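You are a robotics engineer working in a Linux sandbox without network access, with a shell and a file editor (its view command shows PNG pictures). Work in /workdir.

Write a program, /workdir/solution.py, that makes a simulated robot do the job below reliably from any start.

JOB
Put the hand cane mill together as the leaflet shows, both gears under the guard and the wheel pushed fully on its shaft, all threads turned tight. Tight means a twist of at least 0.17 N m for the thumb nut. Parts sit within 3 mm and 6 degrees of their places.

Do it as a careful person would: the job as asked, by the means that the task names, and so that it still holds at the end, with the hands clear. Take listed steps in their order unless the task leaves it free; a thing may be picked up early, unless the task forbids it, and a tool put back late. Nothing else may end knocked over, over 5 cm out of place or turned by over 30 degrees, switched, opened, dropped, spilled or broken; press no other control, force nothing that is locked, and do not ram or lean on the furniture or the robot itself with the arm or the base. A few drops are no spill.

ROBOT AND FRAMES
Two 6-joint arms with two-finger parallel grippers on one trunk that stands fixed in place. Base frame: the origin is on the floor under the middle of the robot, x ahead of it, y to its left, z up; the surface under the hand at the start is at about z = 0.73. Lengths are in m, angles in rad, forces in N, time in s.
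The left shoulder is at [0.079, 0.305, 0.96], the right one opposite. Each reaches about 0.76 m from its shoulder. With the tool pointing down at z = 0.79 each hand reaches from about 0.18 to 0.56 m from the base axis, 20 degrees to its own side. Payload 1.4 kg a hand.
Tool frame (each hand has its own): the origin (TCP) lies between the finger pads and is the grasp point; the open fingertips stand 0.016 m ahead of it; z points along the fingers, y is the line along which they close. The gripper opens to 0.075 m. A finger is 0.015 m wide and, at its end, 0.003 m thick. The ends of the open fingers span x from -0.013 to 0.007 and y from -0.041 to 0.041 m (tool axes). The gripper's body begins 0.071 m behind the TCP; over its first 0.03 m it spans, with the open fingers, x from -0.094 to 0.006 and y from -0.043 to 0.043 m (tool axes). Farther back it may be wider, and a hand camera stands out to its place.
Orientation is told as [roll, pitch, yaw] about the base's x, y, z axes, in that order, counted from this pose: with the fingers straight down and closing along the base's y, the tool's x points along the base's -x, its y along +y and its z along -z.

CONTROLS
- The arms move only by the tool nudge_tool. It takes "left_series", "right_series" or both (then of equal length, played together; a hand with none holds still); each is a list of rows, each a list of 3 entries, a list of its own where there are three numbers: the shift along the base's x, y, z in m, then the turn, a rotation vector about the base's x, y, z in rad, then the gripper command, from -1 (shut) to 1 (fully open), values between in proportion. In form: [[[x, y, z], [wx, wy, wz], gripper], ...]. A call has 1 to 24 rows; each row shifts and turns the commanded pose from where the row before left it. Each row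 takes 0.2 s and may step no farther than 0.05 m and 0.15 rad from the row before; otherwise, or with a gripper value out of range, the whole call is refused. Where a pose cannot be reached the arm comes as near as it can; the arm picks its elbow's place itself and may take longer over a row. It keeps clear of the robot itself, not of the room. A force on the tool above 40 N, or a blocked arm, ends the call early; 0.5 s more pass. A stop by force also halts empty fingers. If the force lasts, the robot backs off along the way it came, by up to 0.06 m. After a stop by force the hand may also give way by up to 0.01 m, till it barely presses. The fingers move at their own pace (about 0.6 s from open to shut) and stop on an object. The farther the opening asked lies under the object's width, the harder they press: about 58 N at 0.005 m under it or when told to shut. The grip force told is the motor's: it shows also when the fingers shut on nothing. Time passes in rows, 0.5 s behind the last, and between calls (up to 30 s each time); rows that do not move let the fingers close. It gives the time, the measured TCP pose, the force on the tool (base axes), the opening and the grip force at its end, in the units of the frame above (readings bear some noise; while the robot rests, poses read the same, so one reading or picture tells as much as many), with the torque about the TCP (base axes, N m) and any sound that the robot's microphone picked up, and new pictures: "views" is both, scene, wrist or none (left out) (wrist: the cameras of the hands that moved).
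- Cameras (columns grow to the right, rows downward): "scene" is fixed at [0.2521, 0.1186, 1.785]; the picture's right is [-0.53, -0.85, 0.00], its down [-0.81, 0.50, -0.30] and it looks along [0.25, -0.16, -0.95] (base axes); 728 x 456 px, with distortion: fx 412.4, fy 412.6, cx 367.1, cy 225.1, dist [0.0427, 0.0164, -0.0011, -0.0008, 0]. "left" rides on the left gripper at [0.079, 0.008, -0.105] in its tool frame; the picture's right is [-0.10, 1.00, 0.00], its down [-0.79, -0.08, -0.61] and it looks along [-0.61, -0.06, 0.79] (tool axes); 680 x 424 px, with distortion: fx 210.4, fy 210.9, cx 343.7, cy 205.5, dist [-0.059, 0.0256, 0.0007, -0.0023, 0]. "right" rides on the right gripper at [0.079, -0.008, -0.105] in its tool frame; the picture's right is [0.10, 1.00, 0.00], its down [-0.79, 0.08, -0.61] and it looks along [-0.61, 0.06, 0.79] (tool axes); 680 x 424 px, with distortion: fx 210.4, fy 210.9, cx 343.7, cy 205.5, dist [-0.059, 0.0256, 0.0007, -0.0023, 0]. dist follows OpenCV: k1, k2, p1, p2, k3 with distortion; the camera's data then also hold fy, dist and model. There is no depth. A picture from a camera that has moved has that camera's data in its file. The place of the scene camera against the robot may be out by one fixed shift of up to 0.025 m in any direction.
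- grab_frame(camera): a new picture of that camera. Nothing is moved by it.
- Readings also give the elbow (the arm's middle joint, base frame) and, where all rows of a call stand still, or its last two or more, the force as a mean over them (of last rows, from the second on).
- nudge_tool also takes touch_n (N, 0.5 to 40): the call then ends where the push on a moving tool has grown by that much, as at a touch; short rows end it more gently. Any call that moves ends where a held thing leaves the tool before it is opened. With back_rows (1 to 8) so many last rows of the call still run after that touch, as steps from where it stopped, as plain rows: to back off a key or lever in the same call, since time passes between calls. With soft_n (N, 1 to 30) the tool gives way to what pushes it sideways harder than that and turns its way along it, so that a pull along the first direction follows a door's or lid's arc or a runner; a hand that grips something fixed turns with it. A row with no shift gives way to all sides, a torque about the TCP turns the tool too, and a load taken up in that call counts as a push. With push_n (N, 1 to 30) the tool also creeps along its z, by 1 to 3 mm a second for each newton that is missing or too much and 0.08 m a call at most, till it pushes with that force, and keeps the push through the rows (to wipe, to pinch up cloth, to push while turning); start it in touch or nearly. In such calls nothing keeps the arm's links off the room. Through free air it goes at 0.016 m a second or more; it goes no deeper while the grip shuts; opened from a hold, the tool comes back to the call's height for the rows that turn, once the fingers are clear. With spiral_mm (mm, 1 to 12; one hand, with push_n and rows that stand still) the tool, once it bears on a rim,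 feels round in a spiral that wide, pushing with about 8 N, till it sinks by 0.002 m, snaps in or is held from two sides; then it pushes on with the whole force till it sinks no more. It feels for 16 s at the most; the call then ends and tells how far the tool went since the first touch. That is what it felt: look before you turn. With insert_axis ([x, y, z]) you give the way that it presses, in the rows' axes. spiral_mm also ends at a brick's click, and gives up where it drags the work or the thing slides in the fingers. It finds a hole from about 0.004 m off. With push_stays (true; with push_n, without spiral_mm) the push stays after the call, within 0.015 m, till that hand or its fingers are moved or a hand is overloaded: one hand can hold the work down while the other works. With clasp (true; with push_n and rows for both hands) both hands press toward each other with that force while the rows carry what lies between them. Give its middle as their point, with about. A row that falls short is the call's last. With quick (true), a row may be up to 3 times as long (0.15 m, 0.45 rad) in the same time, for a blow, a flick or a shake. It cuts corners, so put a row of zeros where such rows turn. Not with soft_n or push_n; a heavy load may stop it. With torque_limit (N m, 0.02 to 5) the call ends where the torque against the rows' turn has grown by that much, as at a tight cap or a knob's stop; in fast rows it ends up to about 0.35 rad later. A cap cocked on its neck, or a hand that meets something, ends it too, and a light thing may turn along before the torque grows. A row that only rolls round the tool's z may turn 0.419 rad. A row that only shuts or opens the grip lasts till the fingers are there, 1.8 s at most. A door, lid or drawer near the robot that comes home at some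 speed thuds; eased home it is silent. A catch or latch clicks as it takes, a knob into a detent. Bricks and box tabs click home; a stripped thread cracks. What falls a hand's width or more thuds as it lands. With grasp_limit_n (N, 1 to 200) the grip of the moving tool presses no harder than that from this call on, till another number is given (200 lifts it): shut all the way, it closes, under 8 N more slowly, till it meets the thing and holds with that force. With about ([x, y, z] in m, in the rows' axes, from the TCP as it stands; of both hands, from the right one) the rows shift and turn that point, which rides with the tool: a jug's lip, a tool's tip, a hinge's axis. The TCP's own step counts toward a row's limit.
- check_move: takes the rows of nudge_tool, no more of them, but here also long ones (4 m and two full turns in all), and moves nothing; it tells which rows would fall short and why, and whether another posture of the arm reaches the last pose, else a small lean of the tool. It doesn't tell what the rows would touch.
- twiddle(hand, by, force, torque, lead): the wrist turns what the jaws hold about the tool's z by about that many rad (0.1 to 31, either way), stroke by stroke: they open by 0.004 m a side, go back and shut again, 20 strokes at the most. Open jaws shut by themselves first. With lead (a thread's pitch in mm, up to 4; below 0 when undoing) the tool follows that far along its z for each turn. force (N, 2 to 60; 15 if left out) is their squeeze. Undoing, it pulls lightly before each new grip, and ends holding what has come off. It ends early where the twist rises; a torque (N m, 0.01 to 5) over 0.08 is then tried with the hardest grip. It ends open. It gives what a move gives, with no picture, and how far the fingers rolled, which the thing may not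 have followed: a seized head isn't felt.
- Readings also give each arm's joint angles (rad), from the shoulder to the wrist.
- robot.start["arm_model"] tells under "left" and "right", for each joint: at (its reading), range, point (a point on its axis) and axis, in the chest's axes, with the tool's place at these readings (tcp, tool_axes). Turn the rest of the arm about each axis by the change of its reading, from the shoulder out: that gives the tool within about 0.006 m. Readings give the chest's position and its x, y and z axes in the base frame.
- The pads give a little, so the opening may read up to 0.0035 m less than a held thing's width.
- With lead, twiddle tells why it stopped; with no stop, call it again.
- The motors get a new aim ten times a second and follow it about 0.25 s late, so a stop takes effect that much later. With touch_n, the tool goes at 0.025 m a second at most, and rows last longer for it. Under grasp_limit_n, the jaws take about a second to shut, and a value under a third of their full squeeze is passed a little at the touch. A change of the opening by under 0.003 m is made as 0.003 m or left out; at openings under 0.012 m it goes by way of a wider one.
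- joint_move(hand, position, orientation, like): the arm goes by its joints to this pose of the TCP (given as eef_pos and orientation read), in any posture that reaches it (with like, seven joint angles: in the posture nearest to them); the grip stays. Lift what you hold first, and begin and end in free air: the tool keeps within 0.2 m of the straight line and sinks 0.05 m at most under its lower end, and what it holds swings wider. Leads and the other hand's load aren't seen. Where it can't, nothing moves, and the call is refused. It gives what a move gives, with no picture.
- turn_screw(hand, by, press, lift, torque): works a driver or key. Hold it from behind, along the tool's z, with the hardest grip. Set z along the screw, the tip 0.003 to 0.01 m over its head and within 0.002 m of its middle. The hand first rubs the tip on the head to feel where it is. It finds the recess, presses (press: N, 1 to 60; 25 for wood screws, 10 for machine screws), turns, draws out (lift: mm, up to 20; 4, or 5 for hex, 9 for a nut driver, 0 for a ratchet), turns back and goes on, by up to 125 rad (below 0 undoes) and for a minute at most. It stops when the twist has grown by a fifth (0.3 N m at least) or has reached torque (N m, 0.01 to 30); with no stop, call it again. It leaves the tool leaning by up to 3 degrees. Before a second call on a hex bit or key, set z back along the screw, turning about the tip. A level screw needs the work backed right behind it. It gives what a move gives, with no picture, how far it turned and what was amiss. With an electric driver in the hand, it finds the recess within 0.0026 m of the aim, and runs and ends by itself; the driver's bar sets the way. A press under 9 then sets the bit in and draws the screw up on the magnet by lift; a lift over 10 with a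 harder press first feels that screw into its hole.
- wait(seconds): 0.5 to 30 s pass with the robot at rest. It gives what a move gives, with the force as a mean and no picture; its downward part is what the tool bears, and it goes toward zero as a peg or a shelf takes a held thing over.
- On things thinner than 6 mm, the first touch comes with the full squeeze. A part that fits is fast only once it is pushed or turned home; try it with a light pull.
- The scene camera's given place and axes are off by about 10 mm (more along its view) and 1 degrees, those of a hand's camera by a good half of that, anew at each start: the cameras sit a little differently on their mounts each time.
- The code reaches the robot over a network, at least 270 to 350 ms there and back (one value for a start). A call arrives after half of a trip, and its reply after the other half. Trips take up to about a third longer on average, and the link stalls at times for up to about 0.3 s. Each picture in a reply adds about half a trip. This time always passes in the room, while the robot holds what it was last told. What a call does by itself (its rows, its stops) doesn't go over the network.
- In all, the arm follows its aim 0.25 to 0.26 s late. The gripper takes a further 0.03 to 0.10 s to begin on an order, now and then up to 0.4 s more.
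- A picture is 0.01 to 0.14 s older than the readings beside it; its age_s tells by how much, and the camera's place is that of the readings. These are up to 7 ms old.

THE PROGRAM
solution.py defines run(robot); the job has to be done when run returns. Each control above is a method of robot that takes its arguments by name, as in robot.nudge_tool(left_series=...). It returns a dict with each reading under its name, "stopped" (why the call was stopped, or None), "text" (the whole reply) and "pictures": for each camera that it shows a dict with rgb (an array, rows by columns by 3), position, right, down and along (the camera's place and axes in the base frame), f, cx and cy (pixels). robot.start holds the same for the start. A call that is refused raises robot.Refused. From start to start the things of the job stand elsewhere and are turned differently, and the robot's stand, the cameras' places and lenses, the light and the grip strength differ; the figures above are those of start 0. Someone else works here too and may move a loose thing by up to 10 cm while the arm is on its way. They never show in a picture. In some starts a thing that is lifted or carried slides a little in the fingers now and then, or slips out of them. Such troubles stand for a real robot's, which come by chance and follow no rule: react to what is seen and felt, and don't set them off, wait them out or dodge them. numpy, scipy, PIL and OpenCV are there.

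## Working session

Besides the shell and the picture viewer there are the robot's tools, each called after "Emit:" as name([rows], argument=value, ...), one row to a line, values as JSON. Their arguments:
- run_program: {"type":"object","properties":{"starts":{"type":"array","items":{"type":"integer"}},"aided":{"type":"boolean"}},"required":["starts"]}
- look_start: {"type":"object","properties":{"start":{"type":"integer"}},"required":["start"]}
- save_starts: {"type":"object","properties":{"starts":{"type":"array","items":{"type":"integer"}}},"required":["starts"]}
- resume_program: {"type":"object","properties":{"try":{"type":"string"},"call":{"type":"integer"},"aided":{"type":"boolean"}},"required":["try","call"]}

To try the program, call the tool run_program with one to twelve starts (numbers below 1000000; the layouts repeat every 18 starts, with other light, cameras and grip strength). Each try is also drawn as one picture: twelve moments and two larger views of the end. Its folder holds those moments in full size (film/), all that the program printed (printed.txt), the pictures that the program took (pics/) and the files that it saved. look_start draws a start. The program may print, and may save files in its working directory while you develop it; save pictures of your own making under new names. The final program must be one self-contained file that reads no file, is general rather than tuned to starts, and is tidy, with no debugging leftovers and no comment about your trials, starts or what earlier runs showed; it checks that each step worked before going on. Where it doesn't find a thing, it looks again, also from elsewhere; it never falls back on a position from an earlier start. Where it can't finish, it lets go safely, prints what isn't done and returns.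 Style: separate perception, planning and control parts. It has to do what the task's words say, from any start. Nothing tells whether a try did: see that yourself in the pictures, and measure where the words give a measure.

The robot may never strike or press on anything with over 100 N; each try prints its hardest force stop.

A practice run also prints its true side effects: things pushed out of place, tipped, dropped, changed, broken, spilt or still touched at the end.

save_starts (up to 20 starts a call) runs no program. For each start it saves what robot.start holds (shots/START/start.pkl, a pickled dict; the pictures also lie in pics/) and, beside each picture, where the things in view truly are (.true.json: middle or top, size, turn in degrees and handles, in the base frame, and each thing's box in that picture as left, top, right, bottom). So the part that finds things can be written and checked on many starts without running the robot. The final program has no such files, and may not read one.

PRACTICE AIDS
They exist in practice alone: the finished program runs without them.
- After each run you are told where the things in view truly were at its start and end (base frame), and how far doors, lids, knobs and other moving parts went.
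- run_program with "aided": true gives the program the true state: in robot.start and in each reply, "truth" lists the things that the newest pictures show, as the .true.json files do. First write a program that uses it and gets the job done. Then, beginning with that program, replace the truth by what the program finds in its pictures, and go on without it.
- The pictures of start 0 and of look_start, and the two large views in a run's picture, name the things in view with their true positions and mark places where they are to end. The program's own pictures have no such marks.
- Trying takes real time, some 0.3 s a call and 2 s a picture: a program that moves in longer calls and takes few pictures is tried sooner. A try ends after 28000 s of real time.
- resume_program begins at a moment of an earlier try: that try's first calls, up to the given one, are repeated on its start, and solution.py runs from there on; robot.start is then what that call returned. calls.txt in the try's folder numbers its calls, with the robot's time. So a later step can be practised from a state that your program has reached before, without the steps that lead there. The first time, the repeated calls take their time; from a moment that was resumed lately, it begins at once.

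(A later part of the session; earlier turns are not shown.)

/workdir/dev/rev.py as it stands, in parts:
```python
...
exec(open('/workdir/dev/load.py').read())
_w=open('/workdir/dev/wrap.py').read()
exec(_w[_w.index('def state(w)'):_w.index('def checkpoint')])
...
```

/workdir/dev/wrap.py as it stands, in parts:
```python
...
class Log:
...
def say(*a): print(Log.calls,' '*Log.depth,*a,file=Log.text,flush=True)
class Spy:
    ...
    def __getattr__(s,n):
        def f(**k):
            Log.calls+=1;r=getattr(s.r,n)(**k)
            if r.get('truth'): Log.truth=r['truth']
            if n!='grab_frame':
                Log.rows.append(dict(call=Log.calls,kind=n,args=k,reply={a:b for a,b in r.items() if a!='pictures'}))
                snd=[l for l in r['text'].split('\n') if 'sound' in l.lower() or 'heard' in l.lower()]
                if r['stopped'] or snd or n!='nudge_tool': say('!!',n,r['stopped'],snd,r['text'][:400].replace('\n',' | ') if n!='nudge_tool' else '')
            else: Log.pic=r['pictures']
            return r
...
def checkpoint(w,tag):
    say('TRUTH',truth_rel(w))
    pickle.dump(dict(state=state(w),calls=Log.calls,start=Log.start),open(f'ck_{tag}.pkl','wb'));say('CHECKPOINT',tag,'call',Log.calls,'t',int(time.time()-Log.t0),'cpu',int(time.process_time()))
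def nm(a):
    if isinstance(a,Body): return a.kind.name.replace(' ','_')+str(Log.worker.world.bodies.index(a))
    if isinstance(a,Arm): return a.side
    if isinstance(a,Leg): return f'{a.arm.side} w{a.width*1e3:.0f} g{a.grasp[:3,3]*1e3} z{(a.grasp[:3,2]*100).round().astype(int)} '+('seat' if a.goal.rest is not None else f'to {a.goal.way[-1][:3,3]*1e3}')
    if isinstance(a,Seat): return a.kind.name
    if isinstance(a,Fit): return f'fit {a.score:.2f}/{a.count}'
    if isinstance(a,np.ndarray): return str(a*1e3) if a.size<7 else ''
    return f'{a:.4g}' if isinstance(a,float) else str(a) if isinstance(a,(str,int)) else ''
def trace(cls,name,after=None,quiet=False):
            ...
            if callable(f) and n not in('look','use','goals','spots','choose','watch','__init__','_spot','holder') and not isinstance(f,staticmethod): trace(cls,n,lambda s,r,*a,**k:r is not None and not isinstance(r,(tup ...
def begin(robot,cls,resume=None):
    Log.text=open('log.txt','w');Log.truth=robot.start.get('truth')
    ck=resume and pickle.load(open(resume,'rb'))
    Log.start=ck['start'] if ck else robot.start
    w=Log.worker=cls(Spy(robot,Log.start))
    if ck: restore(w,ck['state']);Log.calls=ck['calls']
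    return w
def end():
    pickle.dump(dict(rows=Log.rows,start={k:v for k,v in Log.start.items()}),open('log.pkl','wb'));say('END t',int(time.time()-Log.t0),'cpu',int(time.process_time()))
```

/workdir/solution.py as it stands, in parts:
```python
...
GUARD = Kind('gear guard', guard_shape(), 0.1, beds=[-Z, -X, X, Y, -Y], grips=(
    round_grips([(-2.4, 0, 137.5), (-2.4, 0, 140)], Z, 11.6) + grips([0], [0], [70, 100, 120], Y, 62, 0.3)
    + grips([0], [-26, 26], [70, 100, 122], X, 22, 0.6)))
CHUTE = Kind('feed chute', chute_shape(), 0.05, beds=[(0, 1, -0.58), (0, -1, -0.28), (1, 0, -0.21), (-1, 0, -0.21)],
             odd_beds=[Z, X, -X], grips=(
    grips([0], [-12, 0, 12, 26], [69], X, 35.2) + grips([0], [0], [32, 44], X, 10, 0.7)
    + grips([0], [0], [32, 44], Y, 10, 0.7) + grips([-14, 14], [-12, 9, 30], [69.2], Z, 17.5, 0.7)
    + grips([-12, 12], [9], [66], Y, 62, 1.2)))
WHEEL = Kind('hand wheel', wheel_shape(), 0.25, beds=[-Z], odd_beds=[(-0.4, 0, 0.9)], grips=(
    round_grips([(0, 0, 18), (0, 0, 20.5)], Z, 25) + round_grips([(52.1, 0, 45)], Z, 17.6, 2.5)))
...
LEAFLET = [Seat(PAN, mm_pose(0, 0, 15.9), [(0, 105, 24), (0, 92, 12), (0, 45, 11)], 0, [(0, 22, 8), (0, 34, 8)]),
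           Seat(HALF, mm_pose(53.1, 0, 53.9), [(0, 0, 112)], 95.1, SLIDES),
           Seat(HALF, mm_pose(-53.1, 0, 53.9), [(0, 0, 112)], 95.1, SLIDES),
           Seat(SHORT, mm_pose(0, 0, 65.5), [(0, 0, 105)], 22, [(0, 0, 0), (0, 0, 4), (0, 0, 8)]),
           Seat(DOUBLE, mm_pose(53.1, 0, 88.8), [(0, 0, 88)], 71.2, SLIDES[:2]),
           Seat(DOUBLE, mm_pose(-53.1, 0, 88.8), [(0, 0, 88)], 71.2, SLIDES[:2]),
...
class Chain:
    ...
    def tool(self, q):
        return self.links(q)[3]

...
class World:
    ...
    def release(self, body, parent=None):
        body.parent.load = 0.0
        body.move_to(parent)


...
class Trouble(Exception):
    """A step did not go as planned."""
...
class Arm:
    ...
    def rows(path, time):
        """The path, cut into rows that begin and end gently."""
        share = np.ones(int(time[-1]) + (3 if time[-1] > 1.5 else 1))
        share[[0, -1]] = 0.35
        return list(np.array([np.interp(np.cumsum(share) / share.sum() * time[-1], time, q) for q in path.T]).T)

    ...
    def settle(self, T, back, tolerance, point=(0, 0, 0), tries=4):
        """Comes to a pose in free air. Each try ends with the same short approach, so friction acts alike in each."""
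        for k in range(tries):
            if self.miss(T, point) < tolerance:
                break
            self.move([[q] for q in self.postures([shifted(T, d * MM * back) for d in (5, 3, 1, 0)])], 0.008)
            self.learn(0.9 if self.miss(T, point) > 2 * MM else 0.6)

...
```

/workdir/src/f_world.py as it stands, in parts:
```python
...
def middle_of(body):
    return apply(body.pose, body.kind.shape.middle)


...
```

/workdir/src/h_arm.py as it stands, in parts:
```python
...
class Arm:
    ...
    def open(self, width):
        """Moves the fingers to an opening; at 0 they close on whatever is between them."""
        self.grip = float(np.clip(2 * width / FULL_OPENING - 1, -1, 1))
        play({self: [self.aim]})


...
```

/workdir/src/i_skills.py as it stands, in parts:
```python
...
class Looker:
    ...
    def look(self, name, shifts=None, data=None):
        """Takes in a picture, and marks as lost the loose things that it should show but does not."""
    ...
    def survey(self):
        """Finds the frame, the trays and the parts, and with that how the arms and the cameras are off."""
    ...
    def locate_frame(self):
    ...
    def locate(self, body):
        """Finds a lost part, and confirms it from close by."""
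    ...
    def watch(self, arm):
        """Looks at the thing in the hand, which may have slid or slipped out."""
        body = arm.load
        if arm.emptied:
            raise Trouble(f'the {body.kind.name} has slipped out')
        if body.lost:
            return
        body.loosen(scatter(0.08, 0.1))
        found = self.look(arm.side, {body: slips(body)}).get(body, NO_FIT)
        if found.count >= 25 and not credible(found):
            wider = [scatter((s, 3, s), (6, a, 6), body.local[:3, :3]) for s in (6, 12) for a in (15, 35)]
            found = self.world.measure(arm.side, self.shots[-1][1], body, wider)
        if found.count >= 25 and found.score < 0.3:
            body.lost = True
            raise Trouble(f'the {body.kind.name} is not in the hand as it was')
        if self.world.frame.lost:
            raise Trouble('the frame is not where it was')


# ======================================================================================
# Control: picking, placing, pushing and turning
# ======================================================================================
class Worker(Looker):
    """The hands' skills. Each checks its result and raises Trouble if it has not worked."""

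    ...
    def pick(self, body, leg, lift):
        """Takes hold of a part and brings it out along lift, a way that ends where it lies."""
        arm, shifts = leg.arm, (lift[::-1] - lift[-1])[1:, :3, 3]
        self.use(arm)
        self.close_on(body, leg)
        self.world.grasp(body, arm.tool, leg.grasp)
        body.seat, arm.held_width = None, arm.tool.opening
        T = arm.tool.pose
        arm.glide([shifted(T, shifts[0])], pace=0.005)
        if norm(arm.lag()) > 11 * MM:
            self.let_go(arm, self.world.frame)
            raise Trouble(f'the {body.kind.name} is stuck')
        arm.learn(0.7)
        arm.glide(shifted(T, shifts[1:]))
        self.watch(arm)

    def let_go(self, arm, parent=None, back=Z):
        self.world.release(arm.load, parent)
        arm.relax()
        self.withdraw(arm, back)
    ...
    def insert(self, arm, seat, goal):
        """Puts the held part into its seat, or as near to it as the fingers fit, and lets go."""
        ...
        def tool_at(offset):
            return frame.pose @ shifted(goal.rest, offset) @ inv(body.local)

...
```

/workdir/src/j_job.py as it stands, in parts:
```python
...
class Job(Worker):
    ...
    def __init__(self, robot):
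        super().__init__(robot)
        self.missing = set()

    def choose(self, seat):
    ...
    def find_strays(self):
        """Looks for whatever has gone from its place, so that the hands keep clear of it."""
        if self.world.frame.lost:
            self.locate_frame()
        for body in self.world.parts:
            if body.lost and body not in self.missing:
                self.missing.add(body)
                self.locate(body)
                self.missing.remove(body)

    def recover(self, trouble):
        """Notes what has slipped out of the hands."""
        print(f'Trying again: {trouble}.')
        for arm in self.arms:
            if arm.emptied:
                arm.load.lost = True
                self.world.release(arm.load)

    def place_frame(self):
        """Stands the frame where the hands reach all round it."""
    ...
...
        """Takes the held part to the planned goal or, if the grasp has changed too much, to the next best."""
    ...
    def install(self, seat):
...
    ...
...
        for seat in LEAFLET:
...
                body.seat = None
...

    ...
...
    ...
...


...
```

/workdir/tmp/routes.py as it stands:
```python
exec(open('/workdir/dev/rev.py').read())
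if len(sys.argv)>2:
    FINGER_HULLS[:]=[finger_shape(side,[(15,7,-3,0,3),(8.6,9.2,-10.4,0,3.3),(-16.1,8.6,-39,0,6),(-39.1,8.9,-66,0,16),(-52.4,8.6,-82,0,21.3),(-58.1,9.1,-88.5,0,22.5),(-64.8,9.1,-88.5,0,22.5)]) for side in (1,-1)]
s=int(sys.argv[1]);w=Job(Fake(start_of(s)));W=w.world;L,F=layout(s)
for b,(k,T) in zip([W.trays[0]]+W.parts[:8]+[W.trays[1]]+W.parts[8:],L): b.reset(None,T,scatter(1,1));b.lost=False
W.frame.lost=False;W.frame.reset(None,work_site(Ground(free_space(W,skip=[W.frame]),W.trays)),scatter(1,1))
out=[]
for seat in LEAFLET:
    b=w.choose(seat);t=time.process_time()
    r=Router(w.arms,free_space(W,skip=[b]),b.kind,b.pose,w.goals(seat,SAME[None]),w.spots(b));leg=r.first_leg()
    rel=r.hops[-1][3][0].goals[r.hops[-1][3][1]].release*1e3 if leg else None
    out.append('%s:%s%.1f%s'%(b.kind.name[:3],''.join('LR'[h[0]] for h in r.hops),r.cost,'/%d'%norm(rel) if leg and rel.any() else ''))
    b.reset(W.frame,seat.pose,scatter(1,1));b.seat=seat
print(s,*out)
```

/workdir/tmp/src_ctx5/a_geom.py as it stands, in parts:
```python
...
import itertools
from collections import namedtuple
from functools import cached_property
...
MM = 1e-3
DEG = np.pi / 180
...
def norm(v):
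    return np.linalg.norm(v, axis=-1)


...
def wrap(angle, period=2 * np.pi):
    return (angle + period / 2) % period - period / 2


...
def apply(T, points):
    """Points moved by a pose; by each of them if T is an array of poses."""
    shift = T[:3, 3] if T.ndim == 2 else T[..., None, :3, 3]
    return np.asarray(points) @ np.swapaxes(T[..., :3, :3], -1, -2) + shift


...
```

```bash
        leads = leads[norm(leads) > norm(shift) + 5 * MM] - shift
        lift = lifting_way(space, body.kind.shape, body.pose, leads @ frame.pose[:3, :3].T)
        leg = Router(self.arms, space, body.kind, lift, self.goals(seat, SAME[None]), self.spots(body), shunned).first_leg()
        if leg is None:
            body.lost = True
            raise Trouble(f'there is no way to bring the {body.kind.name} to its seat')
        tried.append(leg.grasp)
        self.pick(body, leg, lift)
        return leg.goal

    def deliver(self, arm, seat=None, planned=()):
        """Takes the held part to the planned goal or, if the grasp has changed too much, to the next best."""
        body, kind = arm.load, arm.load.kind
        space, grasp = free_space(self.world, arm.tool), inv(body.local)
        choices = [planned, self.goals(seat, kind.twins)] if planned and not body.lost else []
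        for goals in choices + [table_goals(kind, self.spots(body)), hanging_goals(kind, body.pose, self.spots(body))]:
            goal = reachable_goal(arm, space, kind, goals, grasp, arm.held_width)
            if goal:
                return self.set_down(arm, goal.way) if goal.rest is None else self.insert(arm, seat, goal)
        raise Trouble(f'there is no place to put the {kind.name} down')

    def examine(self, body, seat):
        """How a part that has been put in sits. What looks wrong from the hand is looked at from elsewhere too."""
        shifts = {body: [scatter(1.5, 2), scatter((1, 1, 7), 2, body.local[:3, :3]), scatter(6, 8)]}
        arm = min(self.arms, key=lambda arm: norm((arm.tool.pose - body.pose)[:3, 3]))
        fits, used, offs = self.look(arm.side, shifts), [unit(middle_of(body) - apply(arm.tool.pose, EYE))], []
        while True:
            found = fits.get(body, NO_FIT)
            if credible(found) and found.count > 40:
                offs.append(deviation(self.world.frame, body, seat))
                if is_home(body.kind, offs[-1]) or len(offs) > 1 or offs[-1].aside > 12 * MM or body.kind is NUT:
                    return offs[-1]
            if len(used) > 3:
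                break
            fits, ray = self.inspect(middle_of(body), 0.08, used, shifts)
            used.append(ray)
        if not offs:
            body.lost = True
            raise Trouble(f'the {body.kind.name} is not in its seat')
        return offs[-1]

    def finish(self, body, seat):
        """Brings a part that has been put in fully home, if a push or a twist can. Tells whether it is home."""
        for attempt in range(5):
            off = self.examine(body, seat)
            place = apply(body.local, body.kind.shape.middle)
            if body.kind is NUT:
                on_stud = off.aside < 4 * MM and off.short < 12 * MM and off.turn < 20 * DEG
                if on_stud:
                    self.tighten(body, seat)
                return on_stud
            if is_home(body.kind, off):
                return True
            if body.kind is PAN and off.turn < 15 * DEG and abs(off.shift[0]) < 8 * MM and attempt < 4:
                side = np.sign(off.shift[1])
                distance = abs(off.shift[1]) + (attempt > 0 and off.short > 1.6 * MM) * MM
                self.push(body, distance, place + (0, side * 49 * MM, 3 * MM), -side * Y, X, 0.04)
            elif body.kind in (HALF, DOUBLE) and off.aside < 4 * MM and off.turn < 8 * DEG and attempt < 2:
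                self.push(body, off.short + MM, place + body.kind.shape.high[2] * Z - 3 * MM * Z, -Z, Y, 0.017)
            else:
                break
        return False

    def install(self, seat):
        """Works at one step of the leaflet till its part is home."""
        world, body, planned, tried = self.world, self.choose(seat), [], []
        for _ in range(24):
            try:
                arm = next((arm for arm in self.arms if arm.load), None)
                if arm:
                    goals, planned = planned, []
                    self.deliver(arm, seat, goals)
                    continue
                self.find_strays()
                if body.lost:
                    body = self.choose(seat)
                if body.lost:
                    break
                if body.parent is world.frame and self.finish(body, seat):
                    world.constrain(world.frame, body, deviation(world.frame, body, seat).rest, scatter(1.0, 1.0))
                    body.seat = seat
                    return
                planned = [self.fetch(body, seat, tried)]
            except Trouble as trouble:
                self.recover(trouble)
        raise Trouble(f'the {body.kind.name} could not be put in')

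    def review(self):
        """Looks once more at the parts that nothing holds, and puts right what has shifted."""
        for seat in LEAFLET:
            body = next(body for body in self.world.parts if body.seat is seat)
            if seat.kind in (CHUTE, GUARD, WHEEL):
                body.seat = None
                self.install(seat)

    def assemble(self):
        self.survey()
        self.place_frame()
        for seat in LEAFLET:
            self.install(seat)
        self.review()

    def stand_down(self):
        """Puts down what the hands hold, and takes them clear."""
        for arm in sorted(self.arms, key=lambda arm: not arm.load):
            for _ in range(4):
                try:
                    if arm.load:
                        self.deliver(arm)
                    arm.park()
                    break
                except Trouble as trouble:
                    self.recover(trouble)

    def undone(self):
        return [seat.kind.name for seat in LEAFLET if not any(body.seat is seat for body in self.world.parts)]


def run(robot):
    job = Job(robot)
    try:
        job.assemble()
    except Trouble as trouble:
        print(f'Giving up: {trouble}.')
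    finally:
        job.stand_down()
    print(f'Not put in: {", ".join(job.undone())}.' if job.undone() else 'The mill is put together.')
E
python - <<'E'
import sys;sys.path.insert(0,'/workdir/dev');from ed import *
sub('h_arm.py','''    def restart(self):''','''    @property
    def emptied(self):
        """Whether the load has slipped out of the fingers."""
        return bool(self.load) and self.tool.opening < self.held_width / 2

    def restart(self):''')
sub('g_planner.py','''class Stops:''','''def hanging_goals(kind, T, spots):
    """Ways to put a thing down just as it hangs in the hand."""
    poses = pose(R=turns(Z, np.arange(0, 360, 30) * DEG) @ T[:3, :3])
    lowest = apply(poses[0], kind.shape.vertices)[:, 2].min()
    return [Goal(line(shifted(P, spot - np.r_[apply(P, kind.shape.middle)[:2], lowest]), 0.035 * Z)) for spot in spots for P in poses]


class Stops:''')
sub('j_job.py','''    return abs(off.short - 2 * MM * (kind is not WHEEL) + 3 * MM) < 9 * MM and off.short < 1.9 * MM and off.aside''','''    return -5 * MM < off.short < 1.9 * MM and off.aside''')
E
grep -n "trace(\|def after_look" dev/wrap.py | cut -c1-100
```

```text
51:def trace(cls,name,after=None,quiet=False):
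62:def after_look(w,fits,name,shifts=None,data=None):
75:    trace(Worker,'look',after_look,True)
76:    trace(World,'search',lambda w,r,b,*a:say(' ->',nm(r),'LOST' if b.lost else b.pose[:3,3]*1e3,b
77:    trace(Router,'first_leg',lambda s,r:say('route',''.join('LR'[h[0]] for h in s.hops),'%.1f'%s.
80:            if callable(f) and n not in('look','use','goals','spots','choose','watch','__init__',
```

```bash
cd /workdir && python - <<'E'
import sys;sys.path.insert(0,'/workdir/dev');from ed import *
sub('i_skills.py','''        if self.world.frame.lost:
            raise Trouble('the frame is not where it was')
''','')
sub('i_skills.py','''        self.watch(arm)
        arm.settle(tool_at(lead[0]), Z, 1.2 * MM)
''','''        self.watch(arm)
        if frame.lost:
            raise Trouble('the frame is not where it was')
        arm.settle(tool_at(lead[0]), Z, 1.2 * MM)
''')
sub('j_job.py','''        self.missing = set()
''','''        self.vain_searches = Counter()
''')
sub('a_geom.py','from collections import namedtuple','from collections import Counter, namedtuple')
cut('j_job.py','''        if self.world.frame.lost:
            self.locate_frame()
        for body''','''    def recover''','''        if self.world.frame.lost:
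            self.locate_frame()
        for body in self.world.parts:
            if body.lost and self.vain_searches[body] < 2 and not any(arm.load for arm in self.arms):
                self.vain_searches[body] += 1
                self.locate(body)
                del self.vain_searches[body]

''')
sub('j_job.py','''                self.world.release(arm.load)
''','''                self.world.release(arm.load)
                self.look(arm.side)
''')
sub('j_job.py','''                arm = next((arm for arm in self.arms if arm.load), None)
                if arm:
                    goals, planned = planned, []
                    self.deliver(arm, seat, goals)
                    continue
                self.find_strays()
''','''                self.find_strays()
                arm = next((arm for arm in self.arms if arm.load), None)
                if arm:
                    goals, planned = planned, []
                    self.deliver(arm, seat, goals)
                    continue
''')
sub('j_job.py','''        for seat in LEAFLET:
            body = next(body for body in self.world.parts if body.seat is seat)
            if seat.kind in (CHUTE, GUARD, WHEEL):
                body.seat = None
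''','''        for body in self.world.parts:
            if body.kind in (CHUTE, GUARD, WHEEL):
                seat, body.seat = body.seat, None
''')
w='/workdir/dev/wrap.py'
cut(w,'''    trace(Worker,'look',after_look,True)''','def begin','''    trace(Looker,'look',after_look,True)
    trace(World,'search',lambda w,r,b,*a:say(' ->',*[nm(f)+str(apply(f.pose,b.kind.shape.middle)*1e3) for f in r[:3]]))
    trace(World,'adopt')
    trace(Router,'first_leg',lambda s,r:say('route',''.join('LR'[h[0]] for h in s.hops),'%.1f'%s.cost),True)
    trace(Job,'examine',lambda s,r,*a:say('OFF',r.shift*1e3,'%.1f'%(r.turn/DEG)))
    for cls in (Looker,Worker,Job):
        for n,f in list(vars(cls).items()):
            if callable(f) and n not in('look','use','goals','spots','choose','watch','__init__','spot','examine','_hunches','find_strays','undone') and not isinstance(f,staticmethod): trace(cls,n,lambda s,r,*a,**k:r is not None and not isinstance(r,(tuple,dict,list,np.ndarray)) and not callable(r) and say(' =',nm(r) or r))
def moved(T):
    """Logs things that jump while no hand holds them."""
    W=Log.worker.world if Log.worker else None
    held=[middle_of(b) for b in W.parts if b.held] if W else []
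    for t in T:
        c=np.array(t['centre']);old=Log.seen.setdefault(t['name'],[])
        d=[norm(c-o) for o in old];many={'half bearing':4,'double bearing':2,'thumb nut':2}.get(t['name'],1)
        if not d or (min(d)>.004 and len(old)<many): old.append(c);continue
        k=int(np.argmin(d))
        if d[k]>.004 and not any(norm(c-h)<.04 for h in held) and not Log.carry: say('MOVED',t['name'],old[k]*1e3,c*1e3,'tilt',t['tilt'])
        if many==1 or d[k]<=.004: old[k]=c
        else: old.append(c)
Log.seen={};Log.carry=False
''')
sub(w,"if r.get('truth'): Log.truth=r['truth']","if r.get('truth'): Log.truth=r['truth'];Log.carry=bool(Log.worker) and Log.worker.arms[0].tool.load>1;moved(r['truth'])")
sub(w,"r['text'][:400].replace('\\n',' | ') if n!='nudge_tool' else '')","r.get('fingers rolled',''))")
sub(w,"Log.rows.append(dict(call=Log.calls,kind=n,args=k,reply={a:b for a,b in r.items() if a!='pictures'}))","Log.rows.append(dict(call=Log.calls,kind=n,args=k,reply={a:b for a,b in r.items() if a!='pictures' and (a!='text' or r['stopped'] or n!='nudge_tool')}))")
E
cat > dev/full.py <<'E'
RESUME=None
def run(robot):
    w=begin(robot,Job,RESUME)
    try:
        if not RESUME: w.survey();checkpoint(w,'survey');w.place_frame()
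        for k,seat in enumerate(LEAFLET):
            if not any(b.seat is seat for b in w.world.parts): checkpoint(w,k);w.install(seat)
        w.review()
    except Exception as e: say(traceback.format_exc());print('failed',repr(e));checkpoint(w,'fail')
    try: w.stand_down();w.look('scene');checkpoint(w,'end')
    except Exception as e: say(traceback.format_exc());print('failed',repr(e))
    finally: print('undone',w.undone());end()
E
sed -i "s/^def recover.*//" dev/full.py; python dev/build.py dev/wrap.py dev/full.py; python -m pyflakes solution.py 2>&1 | head; df -h /workdir | tail -1; du -sh runs; sed -i 's/b.pose,w.goals/line(b.pose,.04*Z),w.goals/' tmp/routes.py; python tmp/routes.py 1
```

```text
2788 lines
python3.13: No module named pyflakes
/dev/vda        252G  3.0G   79G   4% /
887M	runs
1 jui:L4.1/34 hal:R2.2/12 hal:L4.7/18 sho:L1.0 dou:R0.8 dou:L0.8 lon:R0.4 hal:R1.9/15 hal:L2.8/15 top:R0.5 thu:R0.6 thu:L0.4 fee:LL4.4 gea:LL6.9 han:R0.8
```

```bash
cd /workdir && cat > dev/lint.py <<'E'
"""Undefined globals, unused definitions, unknown self attributes, long lines."""
import ast,builtins,glob,re,symtable,sys
s=''.join(open(f).read() for f in sorted(glob.glob('/workdir/src/*.py')));top=symtable.symtable(s,'s','exec')
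defined={x.get_name() for x in top.get_symbols() if x.is_assigned() or x.is_imported() or x.is_namespace()}|set(dir(builtins))
def walk(t):
    for x in t.get_symbols():
        if x.is_global() and x.is_referenced() and x.get_name() not in defined: print('undefined',x.get_name(),'in',t.get_name())
        if t.get_type()=='function' and x.is_local() and not x.is_referenced() and not x.is_parameter() and x.get_name()!='_' and not any(x.get_name() in c.get_identifiers() for c in t.get_children()): print('unused local',x.get_name(),'in',t.get_name())
    for c in t.get_children(): walk(c)
walk(top);tree=ast.parse(s)
names=[n.name for n in ast.walk(tree) if isinstance(n,(ast.FunctionDef,ast.ClassDef))]+[x.get_name() for x in top.get_symbols() if x.is_assigned() or x.is_imported()]
print('unused:',[n for n in set(names) if len(re.findall(r'\b'+n+r'\b',s))<2 and not n.startswith('__')])
stored={n.attr for n in ast.walk(tree) if isinstance(n,ast.Attribute) and isinstance(n.ctx,ast.Store)}|set(names)
print('unknown attrs:',{n.attr for n in ast.walk(tree) if isinstance(n,ast.Attribute) and isinstance(n.value,ast.Name) and n.value.id in('self','arm','world','body') and n.attr not in stored})
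print('long lines:',sum(len(l)>125 for l in s.split('\n')),'of',s.count('\n'))
E
python dev/lint.py
```

```text
unused local angles in lathe
unused local section in basin
unused local i in basin
unused local j in basin
unused local index in edges
unused local k in frame_shape
unused local section in wheel_shape
unused local across in round_grips
unused local middle in __init__
unused local root in fit
unused local points in edge_score
unused local along in edge_score
unused local eye in edge_score
unused local chest in __init__
unused local links in arm_gap
unused local worth in viewpoints
unused local pad in __init__
unused local depth in __init__
unused local eyes in blindness
unused local lead in seat_goals
unused local tippy in table_goals
unused local lowest in hanging_goals
unused local options in carrying_legs
unused local k in settle
unused local time in glide_together
unused local world in _turn_frame_right
unused local views in _turn_frame_right
unused: ['run', 'NONE']
unknown attrs: {'LEG_COST', 'JOINTS', 'CORNER', 'CELL', 'DEVIATIONS', 'STIFFNESS'}
long lines: 11 of 2667
```

```bash
cd /workdir && ls && wc -l src/*.py dev/*.py solution.py && cat dev/full.py && cat dev/wrap.py && cat dev/show.sh
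```

```text
crop.py
crops.py
dev
mont.py
old
pics
runs
shots
solution.py
src
start0
tmp
   298 src/a_geom.py
   221 src/b_models.py
   225 src/c_vision.py
    79 src/d_chain.py
   139 src/e_estimate.py
   345 src/f_world.py
   555 src/g_planner.py
   162 src/h_arm.py
   422 src/i_skills.py
   221 src/j_job.py
    78 dev/ba.py
    56 dev/base.py
     5 dev/build.py
     7 dev/ed.py
    30 dev/ex1.py
    24 dev/ex10.py
    68 dev/ex2.py
    58 dev/ex3.py
    39 dev/ex4.py
    25 dev/ex5.py
    28 dev/ex6.py
     9 dev/ex7.py
    18 dev/ex8.py
    17 dev/ex9.py
    12 dev/full.py
    76 dev/handfit.py
    66 dev/lib.py
    15 dev/lint.py
    42 dev/load.py
    84 dev/models.py
    35 dev/rev.py
   104 dev/wrap.py
  2788 solution.py
  6351 total
RESUME=None
def run(robot):
    w=begin(robot,Job,RESUME)
    try:
        if not RESUME: w.survey();checkpoint(w,'survey');w.place_frame()
        for k,seat in enumerate(LEAFLET):
            if not any(b.seat is seat for b in w.world.parts): checkpoint(w,k);w.install(seat)
        w.review()
    except Exception as e: say(traceback.format_exc());print('failed',repr(e));checkpoint(w,'fail')
    try: w.stand_down();w.look('scene');checkpoint(w,'end')
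    except Exception as e: say(traceback.format_exc());print('failed',repr(e))
    finally: print('undone',w.undone());end()
import pickle,time,os,sys,traceback
np.set_printoptions(precision=1,suppress=True,linewidth=200)
U6=np.r_[[1e3]*3,[1/DEG]*3]
class Log:
    rows=[];text=None;calls=0;truth=None;worker=None;t0=time.time();depth=0
def say(*a): print(Log.calls,' '*Log.depth,*a,file=Log.text,flush=True)
class Spy:
    def __init__(s,robot,start=None): s.r=robot;s.start=start or robot.start;s.Refused=robot.Refused
    def __getattr__(s,n):
        def f(**k):
            Log.calls+=1;r=getattr(s.r,n)(**k)
            if r.get('truth'): Log.truth=r['truth'];Log.carry=bool(Log.worker) and Log.worker.arms[0].tool.load>1;moved(r['truth'])
            if n!='grab_frame':
                Log.rows.append(dict(call=Log.calls,kind=n,args=k,reply={a:b for a,b in r.items() if a!='pictures' and (a!='text' or r['stopped'] or n!='nudge_tool')}))
                snd=[l for l in r['text'].split('\n') if 'sound' in l.lower() or 'heard' in l.lower()]
                if r['stopped'] or snd or n!='nudge_tool': say('!!',n,r['stopped'],snd,r.get('fingers rolled',''))
            else: Log.pic=r['pictures']
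            return r
        return f
def state(w):
    W=w.world;N=W.estimate.nodes;ix=lambda n:None if n is None else N.index(n)
    plain=lambda o,skip:{k:v for k,v in vars(o).items() if k not in skip}
    return dict(P=W.estimate.covariance.copy(),fl=dict(W.finger_looks),
      nodes=[dict(plain(n,('estimate','chain','parent','kind','seat','rows')),**({} if isinstance(n,Tool) else dict(parent=ix(n.parent))),**(dict(seat=None if n.seat is None else [s is n.seat for s in LEAFLET].index(True)) if isinstance(n,Body) else {})) for n in N],
      arms=[dict(aim=a.aim,goal=a.goal,trim=a.trim,grip=a.grip,held_width=a.held_width) for a in w.arms])
def restore(w,s):
    W=w.world;N=W.estimate.nodes;W.finger_looks=dict(s['fl'])
    if 'P' in s: W.estimate.covariance=s['P'].copy()
    for n,d in zip(N,s['nodes']):
        d=dict(d)
        if 'parent' in d: d['parent']=None if d['parent'] is None else N[d['parent']]
        if d.get('seat') is not None: d['seat']=LEAFLET[d['seat']]
        vars(n).update(d)
    for a,d in zip(w.arms,s['arms']): vars(a).update(d)
def truth_rel(w):
    T=Log.truth or [];f=[t for t in T if t['name']=='cane mill frame']
    if not f: return ''
    f=f[0];TF=flat_pose(*f['centre'][:2],TABLE,f['yaw']*DEG)
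    return ' '.join(f"{t['name'].split()[-2][:3]}{(apply(inv(TF),t['centre'])*1e3).round().astype(int)}t{t['tilt']}" for t in T if t is not f and norm(apply(inv(TF),t['centre'])[:2])<.125)+f" F{f['centre'][:2]}{f['yaw']}"
def checkpoint(w,tag):
    say('TRUTH',truth_rel(w))
    pickle.dump(dict(state=state(w),calls=Log.calls,start=Log.start),open(f'ck_{tag}.pkl','wb'));say('CHECKPOINT',tag,'call',Log.calls,'t',int(time.time()-Log.t0),'cpu',int(time.process_time()))
def nm(a):
    if isinstance(a,Body): return a.kind.name.replace(' ','_')+str(Log.worker.world.bodies.index(a))
    if isinstance(a,Arm): return a.side
    if isinstance(a,Leg): return f'{a.arm.side} w{a.width*1e3:.0f} g{a.grasp[:3,3]*1e3} z{(a.grasp[:3,2]*100).round().astype(int)} '+('seat' if a.goal.rest is not None else f'to {a.goal.way[-1][:3,3]*1e3}')
    if isinstance(a,Seat): return a.kind.name
    if isinstance(a,Fit): return f'fit {a.score:.2f}/{a.count}'
    if isinstance(a,np.ndarray): return str(a*1e3) if a.size<7 else ''
    return f'{a:.4g}' if isinstance(a,float) else str(a) if isinstance(a,(str,int)) else ''
def trace(cls,name,after=None,quiet=False):
    f=getattr(cls,name)
    def g(self,*a,**k):
        if not quiet: say(name,*[nm(x) for x in a])
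        Log.depth+=1
        try: r=f(self,*a,**k)
        except Trouble as e: say('TROUBLE',name,e);raise
        finally: Log.depth-=1
        if after: after(self,r,*a,**k)
        return r
    setattr(cls,name,g)
def after_look(w,fits,name,shifts=None,data=None):
    s=state(w);del s['P']
    Log.rows.append(dict(call=Log.calls if data is None else 0,kind='look',name=name,state=s,truth=Log.truth,meta={k:v for k,v in (data or Log.pic[name]).items() if k!='rgb'}))
    B=w.world.bodies
    say('look',name,' '.join(f"{'*' if shifts and b in shifts else ''}{b.kind.name[:3]}{B.index(b)}:{f.score*100:.0f}/{f.count}{'L' if b.lost else ''}" for b,f in fits.items() if f.count>=20 or shifts and b in shifts))
_play=play
def play(aims,**k):
    try: _play(aims,**k)
    finally:
        r=next(iter(aims)).reply
        for a,rows in aims.items(): say(' >',a.side[0],len(rows),'p',a.tool.pose[:3,3]*1e3,'lag',a.lag()*1e3,rotvec(a.chain.tool(a.goal)[:3,:3]@a.chain.tool(a.tool.q)[:3,:3].T)/DEG,'F',np.array(r[a.side+'_ft_force']),'w %.1f'%(a.tool.opening*1e3))
if not getattr(Worker,'traced',0):
    Worker.traced=1
    trace(Looker,'look',after_look,True)
    trace(World,'search',lambda w,r,b,*a:say(' ->',*[nm(f)+str(apply(f.pose,b.kind.shape.middle)*1e3) for f in r[:3]]))
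    trace(World,'adopt')
    trace(Router,'first_leg',lambda s,r:say('route',''.join('LR'[h[0]] for h in s.hops),'%.1f'%s.cost),True)
    trace(Job,'examine',lambda s,r,*a:say('OFF',r.shift*1e3,'%.1f'%(r.turn/DEG)))
    for cls in (Looker,Worker,Job):
        for n,f in list(vars(cls).items()):
            if callable(f) and n not in('look','use','goals','spots','choose','watch','__init__','spot','examine','_hunches','find_strays','undone') and not isinstance(f,staticmethod): trace(cls,n,lambda s,r,*a,**k:r is not None and not isinstance(r,(tuple,dict,list,np.ndarray)) and not callable(r) and say(' =',nm(r) or r))
def moved(T):
    """Logs things that jump while no hand holds them."""
    W=Log.worker.world if Log.worker else None
    held=[middle_of(b) for b in W.parts if b.held] if W else []
    for t in T:
        c=np.array(t['centre']);old=Log.seen.setdefault(t['name'],[])
        d=[norm(c-o) for o in old];many={'half bearing':4,'double bearing':2,'thumb nut':2}.get(t['name'],1)
        if not d or (min(d)>.004 and len(old)<many): old.append(c);continue
        k=int(np.argmin(d))
        if d[k]>.004 and not any(norm(c-h)<.04 for h in held) and not Log.carry: say('MOVED',t['name'],old[k]*1e3,c*1e3,'tilt',t['tilt'])
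        if many==1 or d[k]<=.004: old[k]=c
        else: old.append(c)
Log.seen={};Log.carry=False
def begin(robot,cls,resume=None):
    Log.text=open('log.txt','w');Log.truth=robot.start.get('truth')
    ck=resume and pickle.load(open(resume,'rb'))
    Log.start=ck['start'] if ck else robot.start
    w=Log.worker=cls(Spy(robot,Log.start))
    if ck: restore(w,ck['state']);Log.calls=ck['calls']
    return w
def end():
    pickle.dump(dict(rows=Log.rows,start={k:v for k,v in Log.start.items()}),open('log.pkl','wb'));say('END t',int(time.time()-Log.t0),'cpu',int(time.process_time()))
#!/bin/bash
# show.sh RUN [tail n] : condensed log
f=$(ls -d /workdir/runs/$1*|head -1)/log.txt
sed -E 's/(lef|rig)[0-9]:[0-9\/]+ //g; s/ +/ /g; s/\[ /[/g' $f | grep -Ev "${3:- > | look |close_on|withdraw| bring |let_go| offset | fetch | deliver | finish }" | cut -c1-${W:-170} | tail -${2:-60}
```

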